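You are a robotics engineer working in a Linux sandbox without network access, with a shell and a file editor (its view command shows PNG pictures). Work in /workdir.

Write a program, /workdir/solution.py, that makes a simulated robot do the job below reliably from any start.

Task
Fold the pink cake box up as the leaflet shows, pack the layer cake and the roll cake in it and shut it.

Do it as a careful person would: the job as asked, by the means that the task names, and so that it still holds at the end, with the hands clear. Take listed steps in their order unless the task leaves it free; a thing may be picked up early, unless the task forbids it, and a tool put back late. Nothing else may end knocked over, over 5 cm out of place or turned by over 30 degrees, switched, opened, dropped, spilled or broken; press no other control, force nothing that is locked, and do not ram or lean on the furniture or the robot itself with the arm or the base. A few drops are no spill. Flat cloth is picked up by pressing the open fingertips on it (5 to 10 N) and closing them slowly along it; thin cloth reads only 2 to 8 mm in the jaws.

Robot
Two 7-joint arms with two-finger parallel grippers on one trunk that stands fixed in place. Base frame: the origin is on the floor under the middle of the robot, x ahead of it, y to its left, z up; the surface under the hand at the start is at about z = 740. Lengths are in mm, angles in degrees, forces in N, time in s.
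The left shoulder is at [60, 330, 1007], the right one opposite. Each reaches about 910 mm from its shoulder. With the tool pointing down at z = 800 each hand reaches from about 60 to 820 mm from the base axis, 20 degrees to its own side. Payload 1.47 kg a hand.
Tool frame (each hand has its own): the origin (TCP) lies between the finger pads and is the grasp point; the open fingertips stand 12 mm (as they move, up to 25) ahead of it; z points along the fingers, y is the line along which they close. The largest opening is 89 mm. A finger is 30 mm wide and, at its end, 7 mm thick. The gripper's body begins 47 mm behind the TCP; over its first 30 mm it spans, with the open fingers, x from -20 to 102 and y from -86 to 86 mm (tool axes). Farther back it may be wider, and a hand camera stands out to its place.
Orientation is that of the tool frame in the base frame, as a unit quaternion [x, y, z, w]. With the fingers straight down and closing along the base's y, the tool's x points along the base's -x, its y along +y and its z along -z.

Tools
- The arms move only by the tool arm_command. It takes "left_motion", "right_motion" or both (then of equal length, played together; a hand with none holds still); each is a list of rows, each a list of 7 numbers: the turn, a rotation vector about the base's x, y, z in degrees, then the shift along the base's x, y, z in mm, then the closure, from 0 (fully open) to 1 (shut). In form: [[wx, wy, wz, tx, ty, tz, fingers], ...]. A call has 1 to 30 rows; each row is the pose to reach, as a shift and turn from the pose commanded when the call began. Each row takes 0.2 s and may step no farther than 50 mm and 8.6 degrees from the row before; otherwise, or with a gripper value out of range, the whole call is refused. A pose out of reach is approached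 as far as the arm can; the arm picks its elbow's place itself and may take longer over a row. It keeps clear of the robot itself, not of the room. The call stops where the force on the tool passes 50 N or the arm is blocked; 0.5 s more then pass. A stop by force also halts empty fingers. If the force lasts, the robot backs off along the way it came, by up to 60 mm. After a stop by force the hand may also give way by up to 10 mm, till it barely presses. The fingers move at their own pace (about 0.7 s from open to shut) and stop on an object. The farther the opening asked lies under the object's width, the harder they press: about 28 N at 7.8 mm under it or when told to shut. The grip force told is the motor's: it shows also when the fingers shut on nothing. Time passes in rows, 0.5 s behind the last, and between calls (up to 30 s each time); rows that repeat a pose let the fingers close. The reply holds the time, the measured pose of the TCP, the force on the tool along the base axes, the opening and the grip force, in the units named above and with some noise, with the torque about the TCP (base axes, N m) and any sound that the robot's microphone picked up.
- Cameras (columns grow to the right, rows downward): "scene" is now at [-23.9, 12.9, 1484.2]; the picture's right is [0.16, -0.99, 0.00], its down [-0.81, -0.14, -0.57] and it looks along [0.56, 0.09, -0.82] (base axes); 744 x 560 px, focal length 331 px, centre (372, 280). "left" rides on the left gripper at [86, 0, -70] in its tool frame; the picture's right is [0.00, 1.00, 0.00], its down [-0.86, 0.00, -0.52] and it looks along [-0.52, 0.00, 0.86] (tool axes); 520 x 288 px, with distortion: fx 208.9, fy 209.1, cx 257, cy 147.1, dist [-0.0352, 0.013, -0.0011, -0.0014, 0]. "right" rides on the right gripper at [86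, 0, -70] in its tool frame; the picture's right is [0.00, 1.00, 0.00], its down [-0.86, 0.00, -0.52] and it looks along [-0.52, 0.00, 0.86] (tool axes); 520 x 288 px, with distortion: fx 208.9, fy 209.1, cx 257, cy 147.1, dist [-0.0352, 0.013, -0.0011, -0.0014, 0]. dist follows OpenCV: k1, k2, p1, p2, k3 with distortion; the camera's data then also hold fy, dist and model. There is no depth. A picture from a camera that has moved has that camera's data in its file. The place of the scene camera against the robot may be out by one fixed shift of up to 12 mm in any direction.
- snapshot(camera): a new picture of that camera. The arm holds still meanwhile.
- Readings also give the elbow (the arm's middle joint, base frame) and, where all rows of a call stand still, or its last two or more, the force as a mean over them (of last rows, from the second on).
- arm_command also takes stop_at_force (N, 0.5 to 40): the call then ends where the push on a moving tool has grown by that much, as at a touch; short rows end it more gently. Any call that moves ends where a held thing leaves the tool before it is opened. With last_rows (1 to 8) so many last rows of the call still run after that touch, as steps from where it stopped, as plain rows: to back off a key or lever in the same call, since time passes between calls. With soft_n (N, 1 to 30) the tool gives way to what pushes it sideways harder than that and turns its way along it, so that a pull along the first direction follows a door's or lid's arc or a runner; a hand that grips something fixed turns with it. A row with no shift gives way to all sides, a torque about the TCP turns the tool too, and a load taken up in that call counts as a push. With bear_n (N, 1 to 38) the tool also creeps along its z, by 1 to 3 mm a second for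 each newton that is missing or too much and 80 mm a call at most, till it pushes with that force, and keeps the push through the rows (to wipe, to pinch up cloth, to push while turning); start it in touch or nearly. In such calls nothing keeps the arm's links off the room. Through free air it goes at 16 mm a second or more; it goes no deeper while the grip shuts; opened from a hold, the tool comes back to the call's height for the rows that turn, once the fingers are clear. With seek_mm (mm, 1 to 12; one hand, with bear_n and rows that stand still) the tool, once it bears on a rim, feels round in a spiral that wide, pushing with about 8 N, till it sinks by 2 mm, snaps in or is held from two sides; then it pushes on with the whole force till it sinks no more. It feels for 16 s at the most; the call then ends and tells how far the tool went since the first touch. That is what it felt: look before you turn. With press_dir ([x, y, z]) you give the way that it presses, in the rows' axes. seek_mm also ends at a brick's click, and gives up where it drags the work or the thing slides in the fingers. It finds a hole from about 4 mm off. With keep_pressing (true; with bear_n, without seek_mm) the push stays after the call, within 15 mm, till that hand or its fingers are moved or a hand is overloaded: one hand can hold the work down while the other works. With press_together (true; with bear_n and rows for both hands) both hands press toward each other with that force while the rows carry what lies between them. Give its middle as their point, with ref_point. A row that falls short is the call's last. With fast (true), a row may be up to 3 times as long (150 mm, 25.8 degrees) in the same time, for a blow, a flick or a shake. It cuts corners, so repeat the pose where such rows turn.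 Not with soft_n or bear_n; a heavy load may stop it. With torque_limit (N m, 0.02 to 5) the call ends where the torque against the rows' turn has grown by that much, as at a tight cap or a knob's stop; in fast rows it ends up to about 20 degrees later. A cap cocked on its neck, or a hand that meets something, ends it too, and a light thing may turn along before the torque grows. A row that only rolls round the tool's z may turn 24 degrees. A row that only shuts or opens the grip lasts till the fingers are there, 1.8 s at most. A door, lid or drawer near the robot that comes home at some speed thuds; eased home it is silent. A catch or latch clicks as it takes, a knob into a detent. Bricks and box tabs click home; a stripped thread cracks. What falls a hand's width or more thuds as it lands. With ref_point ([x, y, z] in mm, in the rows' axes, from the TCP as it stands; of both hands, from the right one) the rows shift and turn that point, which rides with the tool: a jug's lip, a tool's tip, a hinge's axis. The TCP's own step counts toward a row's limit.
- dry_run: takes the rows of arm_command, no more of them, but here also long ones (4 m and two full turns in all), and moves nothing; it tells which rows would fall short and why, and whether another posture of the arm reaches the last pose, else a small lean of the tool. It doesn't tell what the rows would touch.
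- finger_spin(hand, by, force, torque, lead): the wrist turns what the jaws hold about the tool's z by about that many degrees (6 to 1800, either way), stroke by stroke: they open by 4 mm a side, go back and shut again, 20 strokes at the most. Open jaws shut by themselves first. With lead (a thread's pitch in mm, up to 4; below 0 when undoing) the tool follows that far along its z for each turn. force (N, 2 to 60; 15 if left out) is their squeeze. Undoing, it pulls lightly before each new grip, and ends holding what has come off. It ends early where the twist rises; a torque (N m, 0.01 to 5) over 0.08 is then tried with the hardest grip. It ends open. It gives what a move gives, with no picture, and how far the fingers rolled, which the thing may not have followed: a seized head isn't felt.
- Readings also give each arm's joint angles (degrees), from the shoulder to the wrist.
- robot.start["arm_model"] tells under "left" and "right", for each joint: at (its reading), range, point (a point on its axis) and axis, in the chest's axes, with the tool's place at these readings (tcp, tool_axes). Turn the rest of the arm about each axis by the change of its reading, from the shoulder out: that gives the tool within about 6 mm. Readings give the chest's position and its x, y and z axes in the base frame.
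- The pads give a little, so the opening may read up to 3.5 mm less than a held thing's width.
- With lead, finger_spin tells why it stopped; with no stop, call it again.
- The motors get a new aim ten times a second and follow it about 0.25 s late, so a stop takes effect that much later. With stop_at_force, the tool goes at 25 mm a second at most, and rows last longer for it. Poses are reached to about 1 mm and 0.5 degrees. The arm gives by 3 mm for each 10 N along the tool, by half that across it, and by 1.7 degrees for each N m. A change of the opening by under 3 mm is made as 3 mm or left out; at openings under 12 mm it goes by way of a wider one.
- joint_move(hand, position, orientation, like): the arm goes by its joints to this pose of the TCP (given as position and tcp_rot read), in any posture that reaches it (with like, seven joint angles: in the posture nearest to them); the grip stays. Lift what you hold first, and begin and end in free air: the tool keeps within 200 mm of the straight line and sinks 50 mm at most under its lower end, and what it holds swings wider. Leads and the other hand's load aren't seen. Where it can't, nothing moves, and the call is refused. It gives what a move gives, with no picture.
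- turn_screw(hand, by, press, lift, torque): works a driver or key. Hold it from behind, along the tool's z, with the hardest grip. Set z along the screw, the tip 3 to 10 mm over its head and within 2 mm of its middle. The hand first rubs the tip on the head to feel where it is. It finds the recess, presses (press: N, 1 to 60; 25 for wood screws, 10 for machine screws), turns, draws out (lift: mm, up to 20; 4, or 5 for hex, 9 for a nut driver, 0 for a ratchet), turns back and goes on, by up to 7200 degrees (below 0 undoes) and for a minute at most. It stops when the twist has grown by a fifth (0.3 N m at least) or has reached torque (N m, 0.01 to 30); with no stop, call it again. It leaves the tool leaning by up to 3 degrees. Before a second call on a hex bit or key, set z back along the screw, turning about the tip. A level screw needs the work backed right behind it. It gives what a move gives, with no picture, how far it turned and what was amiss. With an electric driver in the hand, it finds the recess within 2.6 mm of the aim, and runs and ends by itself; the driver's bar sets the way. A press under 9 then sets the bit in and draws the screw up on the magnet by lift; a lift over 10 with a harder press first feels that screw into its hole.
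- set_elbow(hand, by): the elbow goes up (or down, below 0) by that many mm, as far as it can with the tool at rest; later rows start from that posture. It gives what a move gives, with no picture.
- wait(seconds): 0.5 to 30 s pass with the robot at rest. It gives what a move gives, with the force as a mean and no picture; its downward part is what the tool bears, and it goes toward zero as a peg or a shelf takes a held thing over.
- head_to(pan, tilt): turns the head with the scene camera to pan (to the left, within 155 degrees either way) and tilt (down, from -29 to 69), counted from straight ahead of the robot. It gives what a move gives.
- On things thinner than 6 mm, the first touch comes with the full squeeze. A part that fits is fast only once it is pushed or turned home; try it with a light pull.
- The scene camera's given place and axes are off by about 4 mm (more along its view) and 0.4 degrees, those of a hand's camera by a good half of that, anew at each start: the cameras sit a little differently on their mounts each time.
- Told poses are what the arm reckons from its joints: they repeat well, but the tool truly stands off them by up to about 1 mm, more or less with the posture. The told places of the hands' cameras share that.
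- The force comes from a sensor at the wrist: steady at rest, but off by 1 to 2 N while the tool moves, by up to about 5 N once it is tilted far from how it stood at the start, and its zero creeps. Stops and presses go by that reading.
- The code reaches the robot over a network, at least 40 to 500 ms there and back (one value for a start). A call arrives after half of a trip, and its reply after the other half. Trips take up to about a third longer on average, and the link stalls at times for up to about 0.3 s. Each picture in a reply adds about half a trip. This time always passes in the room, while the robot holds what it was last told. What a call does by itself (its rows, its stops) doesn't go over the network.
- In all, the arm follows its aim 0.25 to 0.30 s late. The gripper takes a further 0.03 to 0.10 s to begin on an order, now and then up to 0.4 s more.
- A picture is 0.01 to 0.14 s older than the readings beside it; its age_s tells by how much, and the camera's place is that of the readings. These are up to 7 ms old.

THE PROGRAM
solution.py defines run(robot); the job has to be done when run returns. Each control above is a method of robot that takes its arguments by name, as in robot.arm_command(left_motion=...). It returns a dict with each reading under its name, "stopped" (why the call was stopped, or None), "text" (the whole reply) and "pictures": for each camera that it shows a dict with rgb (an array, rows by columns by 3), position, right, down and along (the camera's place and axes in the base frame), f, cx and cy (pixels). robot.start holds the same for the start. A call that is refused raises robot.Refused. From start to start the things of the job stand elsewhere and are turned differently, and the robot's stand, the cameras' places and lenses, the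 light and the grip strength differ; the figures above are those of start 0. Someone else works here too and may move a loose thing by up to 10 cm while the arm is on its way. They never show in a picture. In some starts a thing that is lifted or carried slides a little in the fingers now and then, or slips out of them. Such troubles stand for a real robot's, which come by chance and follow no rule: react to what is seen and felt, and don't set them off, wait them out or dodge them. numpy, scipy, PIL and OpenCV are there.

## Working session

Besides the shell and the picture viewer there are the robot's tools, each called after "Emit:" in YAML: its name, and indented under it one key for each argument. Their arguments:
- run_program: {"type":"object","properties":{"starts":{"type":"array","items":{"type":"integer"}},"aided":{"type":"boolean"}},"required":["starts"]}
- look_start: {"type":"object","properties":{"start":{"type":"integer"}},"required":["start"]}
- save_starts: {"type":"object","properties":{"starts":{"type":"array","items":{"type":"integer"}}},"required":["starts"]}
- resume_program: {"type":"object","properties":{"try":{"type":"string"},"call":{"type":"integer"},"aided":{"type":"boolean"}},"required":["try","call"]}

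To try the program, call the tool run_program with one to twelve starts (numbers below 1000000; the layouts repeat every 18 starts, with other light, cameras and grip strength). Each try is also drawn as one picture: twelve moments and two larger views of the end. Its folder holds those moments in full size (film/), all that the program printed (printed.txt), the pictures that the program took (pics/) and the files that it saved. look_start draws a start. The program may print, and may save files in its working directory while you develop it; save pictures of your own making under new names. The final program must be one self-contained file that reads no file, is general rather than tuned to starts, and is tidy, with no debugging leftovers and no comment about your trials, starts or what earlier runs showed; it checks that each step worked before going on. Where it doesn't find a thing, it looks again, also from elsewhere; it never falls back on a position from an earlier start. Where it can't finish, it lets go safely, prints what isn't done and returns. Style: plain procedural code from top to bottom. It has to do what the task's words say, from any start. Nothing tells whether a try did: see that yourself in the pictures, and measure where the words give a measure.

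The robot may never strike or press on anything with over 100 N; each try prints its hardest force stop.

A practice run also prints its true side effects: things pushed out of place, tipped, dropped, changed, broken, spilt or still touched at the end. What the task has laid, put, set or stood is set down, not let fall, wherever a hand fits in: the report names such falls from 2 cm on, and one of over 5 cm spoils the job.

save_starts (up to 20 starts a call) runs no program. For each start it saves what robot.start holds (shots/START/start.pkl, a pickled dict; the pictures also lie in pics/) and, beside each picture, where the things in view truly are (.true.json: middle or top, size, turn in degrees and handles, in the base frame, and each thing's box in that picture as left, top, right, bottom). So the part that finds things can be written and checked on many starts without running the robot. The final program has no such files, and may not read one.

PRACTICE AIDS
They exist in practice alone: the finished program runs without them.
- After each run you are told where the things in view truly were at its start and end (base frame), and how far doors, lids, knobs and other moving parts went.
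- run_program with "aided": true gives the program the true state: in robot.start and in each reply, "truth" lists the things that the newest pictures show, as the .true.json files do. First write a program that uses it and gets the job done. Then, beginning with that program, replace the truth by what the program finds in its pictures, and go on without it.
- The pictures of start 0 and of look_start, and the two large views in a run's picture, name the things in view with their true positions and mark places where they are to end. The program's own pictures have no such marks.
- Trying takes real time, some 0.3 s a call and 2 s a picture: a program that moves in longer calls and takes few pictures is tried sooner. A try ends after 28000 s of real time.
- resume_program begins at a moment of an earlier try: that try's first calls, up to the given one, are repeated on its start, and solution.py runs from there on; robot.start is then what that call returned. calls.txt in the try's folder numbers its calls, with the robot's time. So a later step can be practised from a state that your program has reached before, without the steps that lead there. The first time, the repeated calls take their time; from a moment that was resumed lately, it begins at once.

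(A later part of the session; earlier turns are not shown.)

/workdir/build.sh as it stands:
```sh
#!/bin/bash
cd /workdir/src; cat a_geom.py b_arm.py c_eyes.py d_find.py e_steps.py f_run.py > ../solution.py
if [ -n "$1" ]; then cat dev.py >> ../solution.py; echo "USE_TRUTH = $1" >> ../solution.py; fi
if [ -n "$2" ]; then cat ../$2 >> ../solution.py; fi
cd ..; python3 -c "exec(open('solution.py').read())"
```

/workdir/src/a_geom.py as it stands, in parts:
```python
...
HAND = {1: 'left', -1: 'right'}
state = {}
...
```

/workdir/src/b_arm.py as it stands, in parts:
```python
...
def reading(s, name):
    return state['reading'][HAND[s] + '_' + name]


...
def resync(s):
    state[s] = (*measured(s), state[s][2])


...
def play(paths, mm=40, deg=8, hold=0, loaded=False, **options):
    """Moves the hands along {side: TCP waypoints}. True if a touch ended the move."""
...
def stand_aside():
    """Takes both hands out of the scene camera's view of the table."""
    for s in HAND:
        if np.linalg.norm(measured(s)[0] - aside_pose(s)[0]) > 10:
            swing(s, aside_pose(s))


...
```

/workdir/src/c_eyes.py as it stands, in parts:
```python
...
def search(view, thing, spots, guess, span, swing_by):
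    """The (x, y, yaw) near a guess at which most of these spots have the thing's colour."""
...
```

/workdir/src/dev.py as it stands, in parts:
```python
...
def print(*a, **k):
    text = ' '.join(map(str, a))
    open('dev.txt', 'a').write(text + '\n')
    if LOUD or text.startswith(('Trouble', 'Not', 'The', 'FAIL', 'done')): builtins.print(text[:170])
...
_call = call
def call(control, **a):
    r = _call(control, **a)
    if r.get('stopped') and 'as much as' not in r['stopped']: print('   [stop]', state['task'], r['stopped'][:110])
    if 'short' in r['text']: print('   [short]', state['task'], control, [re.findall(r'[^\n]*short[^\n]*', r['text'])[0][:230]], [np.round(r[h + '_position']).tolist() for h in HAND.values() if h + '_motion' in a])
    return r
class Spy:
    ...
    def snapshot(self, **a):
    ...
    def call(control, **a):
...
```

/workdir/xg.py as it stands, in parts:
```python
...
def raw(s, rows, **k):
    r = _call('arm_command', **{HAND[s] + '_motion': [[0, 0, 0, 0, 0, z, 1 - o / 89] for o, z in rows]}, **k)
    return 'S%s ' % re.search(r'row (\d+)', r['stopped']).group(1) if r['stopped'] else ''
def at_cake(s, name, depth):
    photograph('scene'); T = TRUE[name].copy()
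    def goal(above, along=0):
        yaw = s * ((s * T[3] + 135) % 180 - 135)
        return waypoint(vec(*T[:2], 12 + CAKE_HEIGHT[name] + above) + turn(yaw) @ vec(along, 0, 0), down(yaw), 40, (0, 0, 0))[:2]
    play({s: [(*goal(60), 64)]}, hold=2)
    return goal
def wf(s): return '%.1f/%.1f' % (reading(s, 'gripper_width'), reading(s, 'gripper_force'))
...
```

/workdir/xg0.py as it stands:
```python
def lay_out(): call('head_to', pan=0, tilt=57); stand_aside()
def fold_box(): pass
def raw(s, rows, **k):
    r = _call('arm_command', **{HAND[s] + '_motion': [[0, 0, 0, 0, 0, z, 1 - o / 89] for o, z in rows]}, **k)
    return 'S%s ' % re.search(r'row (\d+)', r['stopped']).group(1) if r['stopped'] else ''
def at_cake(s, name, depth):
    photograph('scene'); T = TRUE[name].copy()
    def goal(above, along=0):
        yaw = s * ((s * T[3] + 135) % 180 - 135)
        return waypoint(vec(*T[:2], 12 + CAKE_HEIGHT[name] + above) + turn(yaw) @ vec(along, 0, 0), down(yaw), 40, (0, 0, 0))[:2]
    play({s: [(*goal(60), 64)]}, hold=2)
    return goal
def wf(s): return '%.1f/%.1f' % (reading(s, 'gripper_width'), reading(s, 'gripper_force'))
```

```bash
cd /workdir && for r in runs/087*; do echo == $r; cat $r/dev.txt | cut -c1-330 | grep -v "^right_\|^left_\|^chest\|^head"; done
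```

```text
== runs/087_start1
{'name': 'layer cake', 'centre': [731.0, 365.0, 769.0], 'size': [140.0, 42.0, 34.0], 'yaw': -19.0, 'tilt': 0, 'foot_top_z': [752.0, 786.0]}
l 39.5 (1.0) 36.5/17.4 39.7/1.1 39.7/1.2 39.7/1.1 39.7/1.4 | 39.7/1.0 39.7/1.3 39.7/0.9 39.7/0.9 [140.0, 42.0, 34.0]
l 39.5 (1.1) 40.0/0.8 40.0/0.2 40.0/0.6 40.0/0.7 40.0/0.7 | 40.0/0.0 40.0/0.1 40.0/0.1 40.0/0.6 [140.0, 42.0, 34.0]
l 38.5 (1.4) 41.3/0.3 38.4/1.5 38.7/1.0 38.7/1.1 38.7/0.9 | 38.4/1.3 38.4/1.2 38.4/1.5 38.4/1.2 [140.0, 42.0, 34.0]
l 38.5 (1.0) 38.7/1.3 38.7/1.0 38.7/0.7 38.7/1.2 38.7/0.6 | 38.7/1.0 38.7/0.8 38.7/0.7 38.7/0.9 [140.0, 42.0, 34.0]
l 37.5 (1.7) 38.1/1.4 38.1/1.5 38.1/1.5 38.1/1.8 38.1/1.0 | 38.1/1.7 38.1/1.0 38.1/1.6 38.1/1.5 [140.0, 42.0, 34.0]
l 37.5 (1.7) 37.6/2.0 37.6/1.4 37.6/1.9 37.6/1.0 37.6/1.0 | 37.6/1.2 37.6/1.7 37.6/1.7 37.6/1.6 [140.0, 42.0, 34.0]
l 36.5 (1.1) 37.1/2.1 37.1/2.1 37.1/2.4 37.1/1.8 37.1/1.9 | 37.1/1.7 37.1/1.9 37.1/2.5 37.1/1.8 [140.0, 42.0, 34.0]
l 36.5 (1.0) 37.1/1.7 37.1/1.8 37.1/2.6 37.1/1.7 37.1/2.1 | 37.1/1.5 37.1/1.8 37.1/2.0 37.1/1.4 [140.0, 42.0, 34.0]
l 35.5 (1.0) 36.0/2.5 36.0/3.2 36.0/2.7 36.0/2.9 36.0/2.6 | 36.0/2.7 36.0/2.6 36.0/2.5 36.0/2.6 [140.0, 42.0, 34.0]
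l 35.5 (1.0) 36.0/2.6 36.0/2.3 36.0/3.3 36.0/2.6 36.0/2.5 | 36.0/2.9 36.0/3.5 36.0/2.7 36.0/2.5 [140.0, 42.0, 34.0]
l 34.5 (1.1) 35.5/3.2 35.5/4.0 35.5/3.6 35.5/3.8 35.5/4.1 | 35.5/3.7 35.5/3.5 35.5/3.4 35.5/4.0 [140.0, 42.0, 34.0]
l 34.5 (1.1) 35.5/3.7 35.5/3.4 35.5/3.5 35.5/3.9 35.5/3.1 | 35.5/3.4 35.5/3.5 35.5/3.6 35.5/3.1 [140.0, 42.0, 34.0]
l 33.5 (1.2) 35.2/4.3 35.2/3.7 35.2/4.8 35.2/4.6 35.2/4.4 | 35.2/4.0 35.2/3.8 35.2/4.0 35.2/4.3 [140.0, 42.0, 34.0]
l 33.5 (1.0) 34.7/4.1 34.7/3.9 34.7/5.3 34.7/4.6 34.7/5.0 | 34.7/4.5 34.7/4.4 34.7/4.5 34.7/4.1 [140.0, 42.0, 34.0]
l 32.5 (1.0) 34.4/5.3 34.4/4.9 34.4/4.9 34.4/4.5 34.4/4.9 | 34.4/3.9 34.4/4.8 34.4/4.6 34.4/4.4 [140.0, 42.0, 34.0]
l 32.5 (1.1) 34.4/4.9 34.4/5.2 34.4/5.4 34.4/4.8 34.4/4.7 | 34.4/4.7 34.4/4.7 34.4/4.7 34.4/4.8 [140.0, 42.0, 34.0]
l 39.5 (1.0) 39.7/1.1 39.7/0.3 39.7/1.1 39.7/0.9 39.7/1.1 | 39.7/0.9 39.7/0.4 39.7/0.5 39.7/0.5 [140.0, 42.0, 34.0]
l 39.5 (1.0) 39.7/0.8 39.7/0.8 39.7/1.0 39.7/1.2 39.7/0.4 | 39.7/0.4 39.7/0.8 39.7/0.2 39.7/0.4 [140.0, 42.0, 34.0]
l 37.5 (1.1) 38.1/1.3 38.4/1.7 38.4/1.5 38.4/1.3 38.4/1.9 | 38.4/1.9 38.1/0.5 38.1/1.5 38.1/1.4 [140.0, 42.0, 34.0]
l 37.5 (1.2) 37.6/1.1 37.6/2.2 37.6/1.3 37.6/1.5 37.6/1.5 | 37.6/1.2 37.6/1.4 37.6/1.6 37.6/1.2 [140.0, 42.0, 34.0]
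l 35.5 (1.1) 36.8/2.3 36.8/2.0 36.8/2.6 36.8/2.4 36.8/1.9 | 36.8/2.4 36.8/2.5 36.8/2.0 36.8/2.0 [140.0, 42.0, 34.0]
l 35.5 (1.0) 36.5/2.2 36.5/2.8 36.5/2.4 36.5/2.5 36.5/2.7 | 36.5/1.7 36.5/2.6 36.5/1.5 36.5/3.2 [140.0, 42.0, 34.0]
l 33.5 (1.1) 34.7/3.7 34.7/4.3 34.7/3.6 34.7/3.9 34.7/4.0 | 34.7/3.9 34.7/4.4 34.7/3.8 34.7/4.3 [140.0, 42.0, 34.0]
l 33.5 (1.0) 34.7/4.6 34.7/4.4 34.7/4.9 34.7/4.3 34.7/4.4 | 34.7/4.8 34.7/4.8 34.7/4.7 34.7/4.8 [140.0, 42.0, 34.0]
{'name': 'layer cake', 'centre': [732.0, 366.0, 769.0], 'size': [140.0, 42.0, 34.0], 'yaw': -19.0, 'tilt': 0, 'foot_top_z': [752.0, 786.0]}
time_s: 262.0
left joints allow a turn about the tool's z of: [170.0, -210.0]
{'name': 'roll cake', 'centre': [679.0, -310.0, 769.0], 'size': [140.0, 42.0, 35.0], 'yaw': -159.0, 'tilt': 0, 'foot_top_z': [752.0, 787.0]}
r 39.5 (1.5) 40.0/1.5 39.7/0.6 39.7/1.5 39.7/1.1 39.7/0.6 | 39.7/1.3 39.7/0.7 39.7/1.3 39.7/0.8 [140.0, 42.0, 35.0]
r 39.5 (1.1) 40.0/0.5 40.0/0.2 40.0/0.9 40.0/1.0 40.0/1.2 | 40.0/1.1 40.0/1.7 40.0/0.8 40.0/0.4 [140.0, 42.0, 35.0]
r 38.5 (2.1) 48.3/0.2 38.4/0.0 38.7/0.3 38.7/0.5 38.7/0.5 | 38.7/0.3 38.7/1.0 38.7/1.0 38.7/0.7 [140.0, 42.0, 35.0]
r 38.5 (1.6) 38.4/1.0 38.4/1.2 38.4/1.3 38.4/0.6 38.4/0.9 | 38.4/1.0 38.4/1.0 38.4/0.9 38.4/1.4 [140.0, 42.0, 35.0]
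r 37.5 (1.0) 38.1/1.5 38.1/1.0 38.1/1.4 38.1/1.5 38.1/1.5 | 38.1/1.0 38.1/1.4 38.1/1.4 38.1/1.3 [140.0, 42.0, 35.0]
r 37.5 (1.6) 38.1/1.5 38.1/1.1 38.1/1.3 38.1/1.0 38.1/0.8 | 38.1/0.9 38.1/1.4 38.1/1.0 38.1/1.7 [140.0, 42.0, 35.0]
r 36.5 (2.0) 37.1/2.0 37.1/1.5 37.1/1.6 37.1/2.3 37.1/1.6 | 37.1/1.4 37.1/2.1 37.1/1.9 37.1/1.2 [140.0, 42.0, 35.0]
r 36.5 (1.1) 36.8/1.8 36.8/1.9 36.8/2.2 36.8/2.7 36.8/2.8 | 36.8/2.4 36.8/1.9 36.8/2.4 36.8/2.3 [140.0, 42.0, 35.0]
r 35.5 (1.1) 36.5/2.1 36.5/2.1 36.5/1.9 36.5/2.5 36.5/2.2 | 36.5/2.2 36.5/1.7 36.5/2.4 36.5/2.1 [140.0, 42.0, 35.0]
r 35.5 (1.1) 36.5/2.4 36.5/2.6 36.5/2.0 36.5/2.3 36.5/1.9 | 36.5/2.5 36.5/2.1 36.5/2.6 36.5/1.6 [140.0, 42.0, 35.0]
r 34.5 (1.1) 35.5/3.2 35.5/2.9 35.5/3.3 35.5/3.5 35.5/2.8 | 35.5/2.7 35.5/3.0 35.5/3.2 35.5/3.2 [140.0, 42.0, 35.0]
r 34.5 (1.0) 35.5/3.0 35.5/2.9 35.5/3.1 35.5/3.0 35.5/3.2 | 35.5/3.0 35.5/2.4 35.5/2.8 35.5/3.4 [140.0, 42.0, 35.0]
r 33.5 (1.0) 34.7/4.1 34.7/3.2 34.7/3.5 34.7/3.5 34.7/3.8 | 34.7/3.1 34.7/3.4 34.7/3.7 34.7/3.8 [140.0, 42.0, 35.0]
r 33.5 (1.3) 35.2/3.2 35.2/3.4 35.2/3.3 35.2/3.4 35.2/3.5 | 35.2/3.7 35.2/3.9 35.2/3.7 35.2/3.6 [140.0, 42.0, 35.0]
r 32.5 (1.1) 33.9/5.1 33.9/5.2 33.9/4.7 33.9/5.4 33.9/5.1 | 33.9/4.9 33.9/4.9 33.9/5.3 33.9/5.6 [140.0, 42.0, 35.0]
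r 32.5 (1.1) 34.4/4.2 34.4/4.1 34.4/3.9 34.4/4.7 34.4/4.0 | 34.4/5.0 34.4/4.0 34.4/4.0 34.4/4.2 [140.0, 42.0, 35.0]
r 39.5 (1.0) 39.7/0.6 39.7/0.7 39.7/0.6 39.7/0.2 39.7/0.7 | 39.7/0.8 39.7/0.5 39.7/1.0 39.7/0.9 [140.0, 42.0, 35.0]
r 39.5 (1.1) 39.7/0.0 39.7/0.6 39.7/0.8 39.7/0.2 39.7/0.9 | 39.7/0.4 39.7/0.6 39.7/0.4 39.7/0.2 [140.0, 42.0, 35.0]
r 37.5 (1.1) 38.1/1.6 38.1/1.4 38.1/0.8 38.1/1.1 38.1/1.0 | 38.1/1.0 38.1/1.3 38.1/0.9 38.1/1.4 [140.0, 42.0, 35.0]
r 37.5 (1.1) 37.6/1.8 37.6/1.4 37.6/1.3 37.6/1.3 37.6/1.6 | 37.6/1.3 37.6/1.1 37.6/1.4 37.6/1.5 [140.0, 42.0, 35.0]
r 35.5 (1.0) 36.5/2.6 36.5/1.9 36.5/2.0 36.5/1.7 36.5/2.0 | 36.5/2.4 36.5/2.2 36.5/2.5 36.5/2.1 [140.0, 42.0, 35.0]
r 35.5 (1.0) 36.5/2.7 36.5/2.7 36.5/2.5 36.5/2.6 36.5/1.9 | 36.5/2.3 36.5/2.5 36.5/2.8 36.5/2.0 [140.0, 42.0, 35.0]
r 33.5 (1.0) 34.7/4.0 34.7/4.3 34.7/4.0 34.7/4.1 34.7/3.7 | 34.7/3.9 34.7/3.5 34.7/4.2 34.7/4.3 [140.0, 42.0, 35.0]
r 33.5 (1.0) 34.7/3.2 34.7/3.1 34.7/3.0 34.7/3.5 34.7/3.7 | 34.7/3.3 34.7/3.0 34.7/3.8 34.7/3.5 [140.0, 42.0, 35.0]
{'name': 'roll cake', 'centre': [679.0, -310.0, 769.0], 'size': [140.0, 42.0, 35.0], 'yaw': -159.0, 'tilt': 0, 'foot_top_z': [752.0, 787.0]}
time_s: 520.8
right joints allow a turn about the tool's z of: [220.0, -180.0]
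The box is folded, packed and shut.
== runs/087_start7
{'name': 'layer cake', 'centre': [707.0, 318.0, 769.0], 'size': [140.0, 42.0, 34.0], 'yaw': -7.0, 'tilt': 0, 'foot_top_z': [752.0, 786.0]}
l 39.5 (1.1) 39.1/2.0 39.1/1.9 39.1/2.4 39.1/2.0 39.1/1.2 | 39.1/1.8 38.9/1.0 38.9/1.4 38.9/1.9 [140.0, 42.0, 34.0]
l 39.5 (1.2) 39.1/1.9 39.1/2.0 39.1/2.2 39.1/1.5 38.9/2.4 | 38.9/1.5 38.9/1.7 38.9/1.7 38.9/1.0 [140.0, 42.0, 34.0]
l 38.5 (1.0) 37.9/1.9 37.9/2.1 37.9/1.8 37.9/1.9 37.9/1.5 | 37.9/1.8 37.9/1.4 37.9/2.0 37.9/1.4 [140.0, 42.0, 34.0]
l 38.5 (0.9) 38.9/1.5 38.9/1.6 38.9/2.0 38.9/1.3 38.9/1.9 | 38.9/1.6 38.9/1.7 38.9/1.4 38.9/1.9 [140.0, 42.0, 34.0]
l 37.5 (1.8) 38.9/4.3 37.9/1.7 37.9/1.9 37.9/2.0 37.9/2.3 | 37.9/1.8 37.9/2.0 37.9/1.7 37.9/2.0 [140.0, 42.0, 34.0]
l 37.5 (1.0) 37.7/2.3 37.7/2.1 37.7/2.0 37.7/1.9 37.7/2.5 | 37.7/2.0 37.7/2.5 37.7/2.1 37.7/1.8 [140.0, 42.0, 34.0]
l 36.5 (1.0) 36.0/7.5 37.2/1.8 37.2/2.0 37.2/1.9 37.2/1.6 | 37.2/2.0 36.7/2.1 36.7/1.6 36.7/1.8 [140.0, 42.0, 34.0]
l 36.5 (1.0) 36.5/2.2 36.5/2.6 36.5/2.0 36.5/2.4 36.5/1.9 | 36.5/1.8 36.5/1.6 36.5/1.7 36.5/2.0 [140.0, 42.0, 34.0]
l 35.5 (1.0) 36.5/2.0 36.5/2.3 36.5/2.3 36.5/1.9 36.5/2.3 | 36.5/2.6 36.5/2.2 36.5/2.5 36.5/2.4 [140.0, 42.0, 34.0]
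l 35.5 (1.0) 36.0/2.4 36.5/2.6 36.5/2.8 36.5/2.3 36.5/2.8 | 36.0/2.3 36.0/2.9 36.0/2.3 36.0/2.6 [140.0, 42.0, 34.0]
l 34.5 (1.1) 35.3/3.6 35.3/3.5 35.3/3.2 35.3/3.1 35.3/3.2 | 35.3/3.3 35.3/3.6 35.3/3.2 35.3/3.3 [140.0, 42.0, 34.0]
l 34.5 (1.0) 35.5/3.1 35.5/2.9 35.5/3.6 35.5/3.6 35.5/3.0 | 35.5/2.6 35.5/2.7 35.5/3.0 35.5/3.2 [140.0, 42.0, 34.0]
l 33.5 (1.0) 34.8/3.9 34.8/3.7 34.8/3.6 34.8/3.7 34.8/3.5 | 34.8/3.9 34.8/4.0 34.8/4.1 34.8/3.6 [140.0, 42.0, 34.0]
l 33.5 (1.6) 33.1/17.1 34.3/3.6 34.3/3.8 34.3/3.9 34.3/3.9 | 34.3/3.7 34.3/3.9 34.3/4.1 34.3/3.9 [140.0, 42.0, 34.0]
l 32.5 (1.0) 34.1/4.9 34.1/4.3 34.1/4.9 34.1/4.9 34.1/4.8 | 34.1/4.5 34.1/5.0 34.1/4.3 34.1/4.7 [140.0, 42.0, 34.0]
l 32.5 (1.0) 34.1/5.2 34.1/5.3 34.1/5.1 34.1/5.0 34.1/4.2 | 34.1/4.6 34.1/5.0 34.1/5.0 34.1/4.8 [140.0, 42.0, 34.0]
l 39.5 (1.0) 40.1/0.3 40.1/0.5 40.1/0.2 40.1/0.1 40.1/0.5 | 40.1/0.1 40.1/0.8 40.1/0.6 40.1/0.6 [140.0, 42.0, 34.0]
l 39.5 (1.0) 39.1/0.8 39.1/0.2 39.1/0.8 39.1/0.9 39.1/0.0 | 39.1/0.3 39.1/1.0 39.1/0.6 39.1/0.4 [140.0, 42.0, 34.0]
l 37.5 (1.0) 37.7/1.0 37.7/1.5 37.7/1.3 37.7/1.3 37.7/0.9 | 37.7/1.5 37.7/1.2 37.7/1.3 37.7/1.1 [140.0, 42.0, 34.0]
l 37.5 (1.6) 37.9/1.2 37.9/1.1 37.9/1.4 37.9/1.7 37.9/1.1 | 37.9/1.0 37.9/0.9 37.9/1.3 37.7/1.0 [140.0, 42.0, 34.0]
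l 35.5 (1.7) 36.5/1.1 36.5/1.5 36.5/1.3 36.5/1.2 36.5/1.3 | 36.5/1.2 36.5/1.2 36.5/1.7 36.5/0.9 [140.0, 42.0, 34.0]
l 35.5 (0.9) 36.0/1.5 36.0/1.2 36.0/1.5 36.0/1.6 36.0/1.2 | 36.0/1.1 36.0/0.8 36.0/1.4 36.0/1.7 [140.0, 42.0, 34.0]
l 33.5 (1.4) 34.1/3.2 34.1/3.1 34.1/2.8 34.1/2.6 34.1/2.7 | 34.1/2.7 34.1/3.0 34.1/3.3 34.1/2.6 [140.0, 42.0, 34.0]
l 33.5 (1.0) 34.1/2.9 34.1/2.5 34.1/3.0 34.1/3.0 34.1/2.7 | 34.1/2.8 34.1/2.7 34.1/2.7 34.1/2.8 [140.0, 42.0, 34.0]
{'name': 'layer cake', 'centre': [707.0, 317.0, 769.0], 'size': [140.0, 42.0, 34.0], 'yaw': -7.0, 'tilt': 0, 'foot_top_z': [752.0, 786.0]}
time_s: 249.0
left joints allow a turn about the tool's z of: [190.0, -200.0]
{'name': 'roll cake', 'centre': [695.0, -264.0, 771.0], 'size': [140.0, 42.0, 35.0], 'yaw': -152.0, 'tilt': 1, 'foot_top_z': [752.0, 790.0]}
r 39.5 (1.2) 38.9/1.2 38.9/1.5 38.9/0.8 38.9/1.9 38.9/0.7 | 38.9/0.9 38.9/1.3 38.9/1.2 38.9/1.5 [140.0, 42.0, 35.0]
r 39.5 (1.2) 38.9/1.3 38.9/1.2 38.9/1.7 38.9/1.5 38.9/1.0 | 38.9/1.6 38.9/1.5 38.9/1.0 38.9/1.4 [140.0, 42.0, 35.0]
r 38.5 (1.6) 38.4/0.5 38.4/0.4 38.4/0.2 38.4/0.3 38.4/0.5 | 38.4/1.0 38.4/0.9 38.4/0.3 38.4/0.6 [140.0, 42.0, 35.0]
r 38.5 (1.0) 38.4/0.7 38.4/0.6 38.4/0.6 38.4/0.8 38.4/0.3 | 38.9/0.7 38.4/0.2 38.4/0.4 38.9/0.8 [140.0, 42.0, 35.0]
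r 37.5 (1.5) 38.9/3.5 37.7/0.7 37.7/0.3 37.7/0.7 37.7/0.9 | 37.7/1.3 37.7/0.8 37.7/0.7 37.7/0.6 [140.0, 42.0, 35.0]
r 37.5 (1.4) 38.9/3.7 37.7/0.8 37.7/0.8 37.7/0.5 37.7/1.1 | 37.7/1.3 37.7/1.1 37.7/0.7 37.7/1.3 [140.0, 42.0, 35.0]
r 36.5 (1.5) 36.7/1.0 36.7/0.9 36.7/0.8 36.7/1.5 36.7/0.8 | 36.7/1.5 36.7/1.3 36.7/1.4 36.7/1.1 [140.0, 42.0, 35.0]
r 36.5 (1.6) 36.7/1.3 36.7/1.5 36.7/1.1 36.7/1.2 36.7/1.1 | 36.7/1.5 36.7/1.2 36.7/1.2 36.7/1.3 [140.0, 42.0, 35.0]
r 35.5 (1.0) 36.5/1.9 36.5/2.2 36.5/2.0 36.5/2.1 36.5/1.6 | 36.5/2.1 36.5/1.9 36.5/1.4 36.5/1.5 [140.0, 42.0, 35.0]
r 35.5 (1.0) 36.0/1.8 36.0/2.2 36.0/1.9 36.0/2.3 36.0/2.3 | 36.0/1.3 36.0/2.3 36.0/2.3 36.0/1.9 [140.0, 42.0, 35.0]
r 34.5 (1.0) 34.3/3.8 34.3/2.5 34.3/3.2 34.3/3.4 34.3/3.4 | 34.3/3.2 34.3/3.5 34.3/3.1 34.3/3.5 [140.0, 42.0, 35.0]
r 34.5 (1.0) 35.3/2.3 35.3/2.8 35.3/2.0 35.3/2.7 35.3/2.2 | 35.3/2.4 35.3/2.2 35.3/2.5 35.3/2.4 [140.0, 42.0, 35.0]
r 33.5 (1.0) 34.3/3.7 34.3/3.1 34.3/2.7 34.3/3.4 34.3/3.1 | 34.3/3.6 34.3/2.9 34.3/3.2 34.3/3.0 [140.0, 42.0, 35.0]
r 33.5 (1.0) 34.3/2.8 34.3/3.0 34.3/2.9 34.3/2.4 34.3/3.2 | 34.3/3.6 34.3/2.8 34.3/2.7 34.3/3.1 [140.0, 42.0, 35.0]
r 32.5 (1.0) 34.1/3.8 34.1/3.4 34.1/3.5 34.1/4.1 34.1/3.8 | 34.1/3.8 34.1/4.0 34.1/3.5 34.1/4.0 [140.0, 42.0, 35.0]
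r 32.5 (1.0) 33.1/5.5 33.1/4.5 33.1/4.5 33.1/4.8 33.1/4.3 | 33.1/4.7 33.1/5.5 33.1/5.1 33.1/4.6 [140.0, 42.0, 35.0]
r 39.5 (1.0) 39.1/0.1 39.1/0.5 39.1/0.5 39.1/0.1 39.1/0.3 | 39.1/0.7 39.1/0.4 39.1/0.3 39.1/0.2 [140.0, 42.0, 35.0]
r 39.5 (1.0) 39.6/0.4 39.1/0.0 39.6/0.2 39.1/0.3 39.6/0.3 | 39.6/0.3 39.6/0.7 39.1/1.0 39.1/0.5 [140.0, 42.0, 35.0]
r 37.5 (1.0) 37.7/0.5 37.7/0.6 37.7/0.5 37.7/1.0 37.7/0.3 | 37.7/1.0 37.7/0.9 37.7/0.9 37.7/1.0 [140.0, 42.0, 35.0]
r 37.5 (1.6) 37.7/0.8 37.2/0.9 37.2/0.8 37.2/1.0 37.2/0.6 | 37.2/0.7 37.2/1.5 37.2/1.0 37.2/0.1 [140.0, 42.0, 35.0]
r 35.5 (1.0) 36.0/1.6 36.0/1.5 36.0/1.8 36.0/1.1 36.0/1.0 | 36.0/1.6 36.0/1.8 36.0/1.4 36.0/1.6 [140.0, 42.0, 35.0]
r 35.5 (1.0) 35.3/2.9 35.3/2.0 35.3/1.6 35.3/1.6 35.3/2.0 | 35.3/2.1 35.3/1.8 35.3/1.9 35.3/1.9 [140.0, 42.0, 35.0]
r 33.5 (0.9) 34.3/2.8 34.3/2.4 34.3/3.1 34.3/2.9 34.3/3.0 | 34.3/2.9 34.3/2.7 34.3/2.6 34.3/2.4 [140.0, 42.0, 35.0]
r 33.5 (1.0) 34.3/2.7 34.3/2.8 34.3/2.5 34.3/2.8 34.3/3.1 | 34.3/2.7 34.3/3.1 34.3/2.1 34.3/2.8 [140.0, 42.0, 35.0]
{'name': 'roll cake', 'centre': [693.0, -265.0, 771.0], 'size': [140.0, 42.0, 35.0], 'yaw': -152.0, 'tilt': 1, 'foot_top_z': [752.0, 789.0]}
time_s: 491.8
right joints allow a turn about the tool's z of: [220.0, -180.0]
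The box is folded, packed and shut.
```

```bash
cd /workdir
cat xg0.py > xg.py; cat >> xg.py <<'E'
def rawx(s, rows):
    x = state[s][1][:, 0]
    r = _call('arm_command', **{HAND[s] + '_motion': [[0, 0, 0, *(x * d).tolist(), 1 - o / 89] for o, d in rows]})
    return re.search(r'row (\d+)', r['stopped']).group(1) if r['stopped'] else ''
def pack_and_shut():
  for s, name, depth in ((1, 'layer cake', 25), (-1, 'roll cake', 22)):
    goal = at_cake(s, name, depth); w = 38.0
    play({s: [(*goal(-depth), 64)]}, mm=25)
    res = {k: [] for k in 'abcdefg'}; ws = []
    for n in range(12):
      for k in res:
        def to(o, along=0): play({s: [(*goal(-depth, along), o)]}, hold=3)
        hold = [(w, 0.5)] * 9
        if k == 'e': call('wait', seconds=1.5); resync(s); rows = hold
        else: to(w + 10, -4 if k == 'b' else 0)
        if k == 'a': rows = hold
        if k == 'b': rows = [(w, 4)] + [(w, 4 + 0.1 * i) for i in range(8)]
        if k == 'c': to(w + 3.3); call('wait', seconds=1); rows = hold
        if k == 'd': to(w - 3.3); call('wait', seconds=1); rows = hold
        if k == 'f': rows = [(w + 6.6, 0.5), (w + 3.3, 0.5)] + hold
        if k == 'g': rows = [(w - 3.3, 0.5)] + hold
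        t = state['reading']['time_s']; S = rawx(s, rows); t = state['reading']['time_s'] - t - 0.2 * len(rows); resync(s)
        F = reading(s, 'gripper_force')
        res[k].append(('S' + S if S else '%.1f' % t) + ':%.1f' % F)
        if not S and k in 'ace': w += 0.5 * np.clip(F - 1.4, -1, 1)
      ws.append(round(w, 1))
    print(name, ws)
    for k in res: print(' ', k, ' '.join(res[k]))
    play({s: [(*goal(-depth), 56)]}, hold=3); play({s: [(*goal(60), 56)]})
  stand_aside(); call('head_to', pan=150, tilt=-20)
E
./build.sh False xg.py
```

```text
(no output)
```

Emit:
run_program:
  starts: [7,1]
  aided: true

```text
start 7: the program ran to its end; ended at 846 s after 452 calls; force stops 0; side effects: layer cake broken; roll cake broken; picture: runs/088_start7/film.png
truly, at the start (base frame, mm): pink cake box middle [517.0, -22.0, 741.0], turned -125.0 degrees; layer cake middle [707.0, 318.0, 769.0], turned -7.0 degrees; pink cake box inside top [521.0, -24.0, 742.0], turned -125.0 degrees; roll cake middle [695.0, -264.0, 771.0], turned -152.0 degrees; bread plate middle [520.0, -1050.0, 795.0], turned 0.0 degrees; noodle dough middle [749.0, -1021.0, 799.0], turned 0.0 degrees; dough plate middle [750.0, -1020.0, 795.0], turned 0.0 degrees
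truly, at the end (base frame, mm): pink cake box middle [517.0, -22.0, 741.0], turned -125.0 degrees; layer cake middle [754.0, 311.0, 769.0], turned -7.0 degrees; pink cake box right inner wall middle [411.0, -176.0, 741.0], turned to -0.0 degrees (shut 90.0, open 0.0); pink cake box right wall top middle [428.0, -150.0, 741.0], turned to -0.0 degrees (shut 90.0, open 0.0); pink cake box right outer wall middle [446.0, -125.0, 741.0], turned to 0.1 degrees (shut 90.0, open 0.0)
truly, parts that move: pink cake box right inner wall turns from 90 (shut) to 0 (open) degrees: -0 at the start, -0 to -0 on the way, -0 at the end; pink cake box right wall top turns from 90 (shut) to 0 (open) degrees: -0 at the start, -0 to -0 on the way, -0 at the end; pink cake box right back ear turns from 90 (shut) to 0 (open) degrees: 0 at the start, 0 to 0.1 on the way, 0 at the end; pink cake box right outer wall turns from 90 (shut) to 0 (open) degrees: 0.1 at the start, 0.1 to 0.1 on the way, 0.1 at the end; pink cake box left inner wall turns from 90 (shut) to 0 (open) degrees: -0 at the start, -0 to -0 on the way, -0 at the end; pink cake box left wall top turns from 90 (shut) to 0 (open) degrees: -0 at the start, -0 to -0 on the way, -0 at the end; pink cake box left outer wall turns from 90 (shut) to 0 (open) degrees: -0 at the start, -0.1 to -0 on the way, -0 at the end; pink cake box left front ear turns from 90 (shut) to 0 (open) degrees: -0 at the start, -0 to -0 on the way, -0 at the end
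The box is folded, packed and shut.

start 1: the program ran to its end; ended at 878 s after 448 calls; force stops 0; side effects: layer cake broken; roll cake broken; picture: runs/088_start1/film.png
truly, at the start (base frame, mm): pink cake box middle [550.0, -13.0, 741.0], turned -92.0 degrees; layer cake middle [731.0, 365.0, 769.0], turned -19.0 degrees; pink cake box inside top [554.0, -13.0, 742.0], turned -92.0 degrees; roll cake middle [679.0, -310.0, 769.0], turned -159.0 degrees
truly, at the end (base frame, mm): pink cake box middle [550.0, -13.0, 741.0], turned -92.0 degrees; pink cake box left front ear middle [464.0, 112.0, 741.0], turned to -0.0 degrees (shut 90.0, open 0.0); pink cake box left inner wall middle [557.0, 174.0, 741.0], turned to 0.0 degrees (shut 90.0, open 0.0)
truly, parts that move: pink cake box left front ear turns from 90 (shut) to 0 (open) degrees: -0 at the start, -0 to -0 on the way, -0 at the end; pink cake box left inner wall turns from 90 (shut) to 0 (open) degrees: 0 at the start, 0 to 0 on the way, 0 at the end; pink cake box right inner wall turns from 90 (shut) to 0 (open) degrees: 0 at the start, 0 to 0 on the way, 0 at the end; pink cake box right front ear turns from 90 (shut) to 0 (open) degrees: -0 at the start, -0 to -0 on the way, -0 at the end; pink cake box right wall top turns from 90 (shut) to 0 (open) degrees: 0 at the start, 0 to 0 on the way, 0 at the end; pink cake box left back ear turns from 90 (shut) to 0 (open) degrees: 0 at the start, 0 to 0 on the way, 0 at the end; pink cake box left lid wing turns from 90 (shut) to 0 (open) degrees: 0 at the start, 0 to 0 on the way, 0 at the end; pink cake box left wall top turns from 90 (shut) to 0 (open) degrees: 0 at the start, 0 to 0 on the way, 0 at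 the end
The box is folded, packed and shut.
```

```bash
cd /workdir; for r in $(ls -d runs/* | tail -2); do echo == $r; cat $r/dev.txt | cut -c1-230; done
```

```text
== runs/088_start1
layer cake [np.float64(38.4), np.float64(38.0), np.float64(37.3), np.float64(37.2), np.float64(36.0), np.float64(36.0), np.float64(35.4), np.float64(34.8), np.float64(34.4), np.float64(34.2), np.float64(33.7), np.float64(33.5)]
  a 0.8:2.1 0.9:1.4 0.8:0.9 0.8:1.3 0.9:0.7 S6:1.3 0.9:1.1 S7:0.9 0.9:1.7 0.9:1.7 S9:0.0 0.9:1.4
  b S9:4.6 S9:1.7 0.7:1.4 0.6:1.7 0.6:0.4 0.7:2.2 0.7:1.4 S7:0.1 0.7:1.4 S9:0.4 0.6:1.2 S9:1.0
  c 0.7:1.5 0.9:1.6 S9:1.2 0.7:1.2 0.6:0.6 0.7:1.7 0.7:0.8 0.7:1.0 0.7:1.1 0.7:1.2 0.6:1.1 S7:0.8
  d 0.6:1.3 0.6:1.0 0.6:0.8 0.7:1.9 0.7:0.5 0.6:0.8 0.7:1.0 0.6:0.5 0.6:0.7 0.6:0.5 0.6:0.2 0.7:0.5
  e 0.7:1.4 0.6:0.3 0.7:0.5 0.7:1.6 0.6:0.1 0.6:1.1 0.6:1.0 0.7:0.8 0.7:0.2 0.6:1.0 0.7:0.7 0.7:1.0
  f 0.6:1.9 0.6:1.6 0.7:0.7 S9:0.6 0.7:0.9 S8:1.2 S8:1.6 0.6:1.5 S9:1.1 0.6:1.4 S10:1.2 0.7:0.5
  g 1.2:1.7 1.4:1.5 0.9:0.6 0.9:0.4 0.9:3.5 0.9:0.8 0.9:2.8 0.9:0.7 0.9:3.0 0.9:1.5 0.8:0.5 0.8:0.6
roll cake [np.float64(38.1), np.float64(38.6), np.float64(38.1), np.float64(37.8), np.float64(36.2), np.float64(35.4), np.float64(35.4), np.float64(34.4), np.float64(34.3), np.float64(34.0), np.float64(33.2), np.float64(33.5)]
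  a 0.8:1.3 1.0:1.6 0.9:1.2 S5:3.2 0.9:0.1 S6:0.0 0.9:1.6 0.9:0.8 0.9:1.7 S8:0.1 0.9:0.9 0.8:1.0
  b S9:1.0 0.7:2.3 S8:0.2 0.7:1.3 0.7:0.2 S9:1.6 0.7:0.7 S8:0.7 0.7:1.9 S8:0.5 S7:1.7 0.6:1.7
  c 0.9:1.8 0.8:2.2 0.7:1.1 0.7:1.7 0.7:0.0 0.6:0.6 S6:2.1 0.7:0.7 0.7:1.1 S5:2.4 S8:0.7 S6:1.8
  d 0.7:1.3 0.7:1.4 0.7:0.9 0.6:0.1 0.6:0.5 0.7:0.7 0.7:1.0 0.6:0.4 0.7:1.7 0.7:1.1 0.7:1.2 0.7:3.5
  e 0.8:1.2 0.6:1.5 0.7:0.9 0.7:0.1 0.6:0.0 0.6:0.6 0.6:1.2 0.7:0.7 0.7:1.1 0.6:0.7 0.6:0.4 0.6:3.0
  f 0.7:1.9 0.7:1.1 0.7:0.9 0.6:0.1 0.6:0.5 S8:0.3 0.6:0.6 0.8:1.8 0.7:1.8 0.6:1.6 S9:1.3 0.7:1.6
  g 1.5:1.6 0.9:3.6 0.8:1.1 1.3:0.1 0.8:0.6 0.8:0.2 0.9:0.5 0.9:3.7 0.8:0.8 1.2:1.0 1.4:1.7 0.9:3.9
The box is folded, packed and shut.
== runs/088_start7
   [stop] find the things stopped in row 4 (left hand): the held thing left the tool; the commanded pose is now the measured one
   [stop] find the things stopped in row 1 (left hand): the held thing left the tool; the commanded pose is now the measured one
layer cake [np.float64(38.0), np.float64(37.8), np.float64(37.8), np.float64(37.0), np.float64(36.1), np.float64(35.0), np.float64(34.7), np.float64(34.4), np.float64(34.0), np.float64(34.5), np.float64(34.1), np.float64(34.0)]
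  a 0.8:1.5 S5:0.6 0.8:1.6 1.0:0.6 0.8:0.4 0.8:0.4 S5:4.4 0.8:1.2 S4:1.1 0.7:2.0 0.8:0.8 0.8:2.1
  b 0.6:1.9 1.2:1.3 0.6:2.5 S8:0.1 0.6:0.3 S9:1.9 0.6:2.6 S7:0.3 S5:2.1 0.6:2.4 0.6:1.5 S4:1.0
  c 0.8:2.0 S4:2.1 S5:0.8 0.6:1.5 0.6:1.7 0.6:0.9 0.6:1.6 0.6:1.5 S6:0.1 0.6:1.8 S6:3.2 S6:0.4
  d 0.6:0.3 0.6:0.8 0.6:0.7 0.6:0.9 0.6:0.2 0.5:0.6 1.5:0.1 0.6:1.1 0.6:1.1 0.6:0.2 0.6:0.7 0.6:1.2
  e 0.6:0.7 0.6:1.0 0.6:1.3 0.6:0.1 0.6:0.2 0.6:0.6 0.6:0.7 0.6:0.9 0.6:0.6 0.6:1.4 0.6:1.2 0.5:0.4
  f S8:3.5 0.6:1.8 0.6:2.2 0.7:1.0 0.6:0.8 0.6:1.4 0.6:1.8 0.6:1.3 0.6:1.6 0.6:1.7 0.6:2.1 0.7:2.3
  g 1.4:1.4 1.0:1.0 1.3:0.7 0.8:0.2 1.3:0.6 1.0:1.5 0.8:0.3 1.3:0.1 0.8:3.4 0.8:2.8 0.8:3.6 1.3:1.3
   [stop] find the things stopped in row 4 (right hand): the held thing left the tool; the commanded pose is now the measured one
   [stop] find the things stopped in row 4 (right hand): the held thing left the tool; the commanded pose is now the measured one
roll cake [np.float64(38.1), np.float64(37.4), np.float64(36.6), np.float64(36.4), np.float64(35.4), np.float64(34.9), np.float64(34.4), np.float64(33.8), np.float64(32.8), np.float64(32.2), np.float64(31.4), np.float64(30.9)]
  a 0.8:1.4 S5:1.6 S4:0.1 0.8:1.2 0.8:0.5 0.8:1.2 1.0:1.4 0.8:1.2 0.8:0.3 0.8:0.8 0.8:0.6 1.0:0.9
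  b S9:1.8 0.6:1.0 0.5:1.5 S7:0.8 S6:0.1 0.5:0.8 S7:0.2 S7:0.0 S6:2.2 S7:0.3 0.6:1.5 0.6:1.5
  c 0.8:2.1 0.6:0.7 0.6:0.6 0.6:1.7 S6:0.1 S6:0.2 S5:2.0 0.6:1.3 0.6:1.3 0.6:1.7 S6:0.1 0.6:1.5
  d 0.6:1.1 0.6:1.3 0.6:0.6 0.6:0.3 0.6:0.1 0.6:0.7 0.6:0.5 0.5:0.4 0.6:0.0 0.6:0.6 0.6:0.2 0.6:0.9
  e 0.6:0.9 0.6:0.6 0.5:0.7 0.6:0.8 0.6:0.2 0.6:0.7 0.6:0.1 0.6:0.0 0.6:0.3 0.6:0.7 0.6:0.2 0.6:0.9
  f 0.5:1.5 0.6:1.2 0.9:1.1 0.6:1.4 0.6:0.5 0.6:0.9 S8:0.8 S8:0.1 S7:0.0 0.5:0.8 0.5:0.8 0.7:1.5
  g 0.8:0.6 1.3:1.1 0.8:0.6 1.3:1.0 0.8:0.6 0.8:2.7 0.8:0.3 1.0:0.1 0.7:0.3 1.4:0.2 0.8:0.6 1.2:3.0
The box is folded, packed and shut.
```

```bash
cd /workdir && cat xg0.py > xg.py; cat >> xg.py <<'E'
def pack_and_shut():
  s = 1; R = state['robot']
  for control, a in (('dry_run', dict(left_motion=[[0, 0, 0, 0, 0, 0, 0.5]])), ('set_elbow', dict(hand='right', by=0)), ('set_elbow', dict(hand='right', by=1)), ('head_to', dict(pan=0, tilt=57)), ('wait', dict(seconds=0.5)), ('arm_command', dict(right_motion=[[0, 0, 0, 0, 0, 0, 1]]))):
    t = _call('wait', seconds=0.5)['time_s']
    try:
        for k in range(3): r = getattr(R, control)(**a)
        print(control, 'left_gripper_width' in r, r['text'][:60].replace('\n', ' '), '%.2f' % ((_call('wait', seconds=0.5)['time_s'] - t - 0.6) / 3))
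    except Exception as e: print(control, 'refused', str(e)[:80])
  for d in (0.6, 1, 1.4, 1.8, 2.2, 2.6, 3, 3.4, -0.6, -1, -1.4, -1.8, -2.2, -2.6, -3, -3.4):
    raw(s, [(50, 0)]); raw(s, [(40, 0)]); out = 'd %.1f %s' % (d, wf(s)); t = state['reading']['time_s']
    raw(s, [(40 - d, 0)]); out += ' -> (%.1f) %s' % (state['reading']['time_s'] - t, wf(s))
    for k in range(3): call('wait', seconds=0.5); out += ' ' + wf(s)
    raw(s, [(40 - d, 0)]); out += ' again ' + wf(s)
    print(out)
  raw(s, [(50, 0)]); out = 'ramp'
  for k in range(1, 15): raw(s, [(50 - 0.5 * k, 0)]); out += ' %.1f:%s' % (50 - 0.5 * k, wf(s))
  print(out)
  call('head_to', pan=150, tilt=-20)
E
./build.sh False xg.py
```

```text
(no output)
```

Emit:
run_program:
  starts: [7]
  aided: true

```text
start 7: the program ran to its end; ended at 165 s after 161 calls; force stops 0; side effects: none; picture: runs/089_start7/film.png
truly, at the start (base frame, mm): pink cake box middle [517.0, -22.0, 741.0], turned -125.0 degrees; layer cake middle [707.0, 318.0, 769.0], turned -7.0 degrees; pink cake box inside top [521.0, -24.0, 742.0], turned -125.0 degrees; roll cake middle [695.0, -264.0, 771.0], turned -152.0 degrees; bread plate middle [520.0, -1050.0, 795.0], turned 0.0 degrees; noodle dough middle [749.0, -1021.0, 799.0], turned 0.0 degrees; dough plate middle [750.0, -1020.0, 795.0], turned 0.0 degrees
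truly, at the end (base frame, mm): pink cake box middle [517.0, -22.0, 741.0], turned -125.0 degrees; layer cake middle [707.0, 318.0, 769.0], turned -7.0 degrees; pink cake box right inner wall middle [411.0, -176.0, 741.0], turned to -0.0 degrees (shut 90.0, open 0.0); pink cake box right wall top middle [428.0, -150.0, 741.0], turned to -0.0 degrees (shut 90.0, open 0.0); pink cake box right outer wall middle [446.0, -125.0, 741.0], turned to 0.1 degrees (shut 90.0, open 0.0)
truly, parts that move: pink cake box right inner wall turns from 90 (shut) to 0 (open) degrees: -0 at the start, -0 to -0 on the way, -0 at the end; pink cake box right wall top turns from 90 (shut) to 0 (open) degrees: -0 at the start, -0 to -0 on the way, -0 at the end; pink cake box right back ear turns from 90 (shut) to 0 (open) degrees: 0 at the start, 0 to 0 on the way, 0 at the end; pink cake box right outer wall turns from 90 (shut) to 0 (open) degrees: 0.1 at the start, 0.1 to 0.1 on the way, 0.1 at the end
The box is folded, packed and shut.
```

```bash
cd /workdir; for r in $(ls -d runs/* | tail -1); do echo == $r; cat $r/dev.txt | cut -c1-330; done
```

```text
== runs/089_start7
dry_run False every row is in reach 0.20
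set_elbow True time_s: 15.0 left_position: [310.0, 439.9, 1000.3] left_tcp_ 1.03
set_elbow True time_s: 19.8 left_position: [310.0, 439.9, 1000.3] left_tcp_ 1.03
head_to True time_s: 25.0 left_position: [310.0, 439.9, 1000.3] left_tcp_ 1.20
wait True time_s: 30.3 left_position: [310.0, 439.9, 1000.3] left_tcp_ 1.23
arm_command True time_s: 35.4 left_position: [310.0, 439.9, 1000.3] left_tcp_ 1.13
d 0.6 40.1/0.0 -> (0.8) 40.1/0.0 40.1/0.0 40.1/0.0 40.1/0.0 again 40.1/0.1
d 1.0 40.1/0.1 -> (0.8) 40.1/0.1 40.1/0.1 40.1/0.0 40.1/0.0 again 40.1/0.0
d 1.4 40.1/0.0 -> (0.8) 40.1/0.0 40.1/0.1 40.1/0.0 40.1/0.1 again 40.1/0.0
d 1.8 40.1/0.1 -> (0.8) 36.7/0.0 36.7/0.1 36.7/0.0 36.7/0.0 again 36.7/0.1
d 2.2 40.1/0.0 -> (1.3) 36.7/0.1 36.7/0.0 36.7/0.0 36.7/0.1 again 36.7/0.1
d 2.6 40.1/0.0 -> (0.8) 36.7/0.1 36.7/0.0 36.7/0.1 36.7/0.0 again 36.7/0.2
d 3.0 40.1/0.2 -> (1.3) 36.7/0.0 36.7/0.1 36.7/0.0 36.7/0.1 again 36.7/0.1
d 3.4 40.1/0.1 -> (1.3) 36.7/0.1 36.7/0.0 36.7/0.1 36.7/0.2 again 36.7/0.1
d -0.6 40.1/0.0 -> (0.8) 40.1/0.0 40.1/0.0 40.1/0.0 40.1/0.0 again 40.1/0.1
d -1.0 40.1/0.1 -> (0.8) 40.1/0.1 40.1/0.1 40.1/0.0 40.1/0.1 again 40.1/0.0
d -1.4 40.1/0.0 -> (0.8) 40.1/0.1 40.1/0.1 40.1/0.1 40.1/0.1 again 40.1/0.0
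d -1.8 40.1/0.0 -> (1.3) 42.7/0.1 42.7/0.0 42.7/0.0 42.7/0.1 again 42.7/0.1
d -2.2 40.1/0.0 -> (1.4) 42.7/0.0 42.7/0.1 42.7/0.1 42.7/0.1 again 42.7/0.0
d -2.6 40.1/0.1 -> (1.3) 42.7/0.0 42.7/0.0 42.7/0.1 42.7/0.1 again 42.7/0.1
d -3.0 40.1/0.2 -> (1.3) 42.7/0.1 42.7/0.1 42.7/0.0 42.7/0.1 again 42.7/0.0
d -3.4 40.1/0.2 -> (1.3) 42.7/0.1 42.7/0.1 42.7/0.1 42.7/0.2 again 42.7/0.1
ramp 49.5:49.9/0.1 49.0:49.9/0.1 48.5:49.9/0.0 48.0:46.8/0.1 47.5:46.8/0.1 47.0:46.8/0.1 46.5:46.8/0.2 46.0:46.8/0.1 45.5:46.8/0.0 45.0:43.9/0.0 44.5:43.9/0.0 44.0:43.9/0.2 43.5:43.9/0.1 43.0:43.9/0.0
The box is folded, packed and shut.
```

```bash
cd /workdir && cat xg0.py > xg.py; cat >> xg.py <<'E'
def rawx(s, rows):
    x = state[s][1][:, 0]
    r = _call('arm_command', **{HAND[s] + '_motion': [[0, 0, 0, *(x * d).tolist(), 1 - o / 89] for o, d in rows]})
    return re.search(r'row (\d+)', r['stopped']).group(1) if r['stopped'] else ''
def pack_and_shut():
    s, name, depth = 1, 'layer cake', 25; R = state['robot'].robot; out = []
    goal = at_cake(s, name, depth)
    def snap(): p = R.snapshot(camera='left')['pictures']['left']; return p['rgb'][170:, 150:370].copy(), p.get('age_s')
    for o in (30, 33, 36, 39, 42, 45, 48):
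        play({s: [(*goal(60), o + 10)]}, hold=2); play({s: [(*goal(60), o)]}, hold=2); out.append(('cal', reading(s, 'gripper_width'), [snap()]))
    play({s: [(*goal(60), 64)]}); play({s: [(*goal(-depth), 64)]}, mm=25)
    for w in [38] * 9 + [35] * 9:
        play({s: [(*goal(-depth, -4), 48)]}, hold=3); t = state['reading']['time_s']
        S = rawx(s, [(w, 4)]); a = '%s %.1f %s' % (S, state['reading']['time_s'] - t, wf(s))
        pics = [snap() for _ in range(8)]
        call('wait', seconds=0.5); resync(s); a += ' ... %.1f %s' % (state['reading']['time_s'] - t, wf(s))
        out.append((w, a, pics)); print(w, a)
    pickle.dump(out, open('frames.pkl', 'wb'))
    play({s: [(*goal(-depth), 56)]}, hold=3); play({s: [(*goal(60), 56)]})
    call('head_to', pan=150, tilt=-20)
E
./build.sh False xg.py
```

```text
(no output)
```

Emit:
run_program:
  starts: [7]
  aided: true

```text
start 7: the program ran to its end; ended at 120 s after 229 calls; force stops 0; side effects: none; picture: runs/090_start7/film.png
truly, at the start (base frame, mm): pink cake box middle [517.0, -22.0, 741.0], turned -125.0 degrees; layer cake middle [707.0, 318.0, 769.0], turned -7.0 degrees; pink cake box inside top [521.0, -24.0, 742.0], turned -125.0 degrees; roll cake middle [695.0, -264.0, 771.0], turned -152.0 degrees; bread plate middle [520.0, -1050.0, 795.0], turned 0.0 degrees; noodle dough middle [749.0, -1021.0, 799.0], turned 0.0 degrees; dough plate middle [750.0, -1020.0, 795.0], turned 0.0 degrees
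truly, at the end (base frame, mm): pink cake box middle [517.0, -22.0, 741.0], turned -125.0 degrees; layer cake middle [756.0, 311.0, 769.0], turned -7.0 degrees; black work board middle [709.0, 318.0, 746.0], turned -7.0 degrees; pink cake box left inner wall middle [624.0, 132.0, 741.0], turned to -0.0 degrees (shut 90.0, open 0.0); pink cake box left wall top middle [606.0, 107.0, 741.0], turned to -0.0 degrees (shut 90.0, open 0.0); pink cake box left outer wall middle [589.0, 81.0, 741.0], turned to -0.0 degrees (shut 90.0, open 0.0); pink cake box left front ear middle [512.0, 130.0, 741.0], turned to -0.0 degrees (shut 90.0, open 0.0); pink cake box right inner wall middle [411.0, -176.0, 741.0], turned to -0.0 degrees (shut 90.0, open 0.0); pink cake box right wall top middle [428.0, -150.0, 741.0], turned to -0.0 degrees (shut 90.0, open 0.0); pink cake box front wall middle [442.0, 31.0, 741.0], turned to 0.0 degrees (shut 90.0, open 0.0); pink cake box right outer wall middle [446.0, -125.0, 741.0], turned to 0.1 degrees (shut 90.0, open 0.0)
truly, parts that move: pink cake box right inner wall turns from 90 (shut) to 0 (open) degrees: -0 at the start, -0 to -0 on the way, -0 at the end; pink cake box right wall top turns from 90 (shut) to 0 (open) degrees: -0 at the start, -0 to -0 on the way, -0 at the end; pink cake box right back ear turns from 90 (shut) to 0 (open) degrees: 0 at the start, 0 to 0 on the way, 0 at the end; pink cake box right outer wall turns from 90 (shut) to 0 (open) degrees: 0.1 at the start, 0.1 to 0.1 on the way, 0.1 at the end; pink cake box left inner wall turns from 90 (shut) to 0 (open) degrees: -0 at the start, -0 to -0 on the way, -0 at the end; pink cake box left wall top turns from 90 (shut) to 0 (open) degrees: -0 at the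 start, -0 to -0 on the way, -0 at the end; pink cake box left outer wall turns from 90 (shut) to 0 (open) degrees: -0 at the start, -0 to -0 on the way, -0 at the end; pink cake box left front ear turns from 90 (shut) to 0 (open) degrees: -0 at the start, -0 to -0 on the way, -0 at the end
The box is folded, packed and shut.
```

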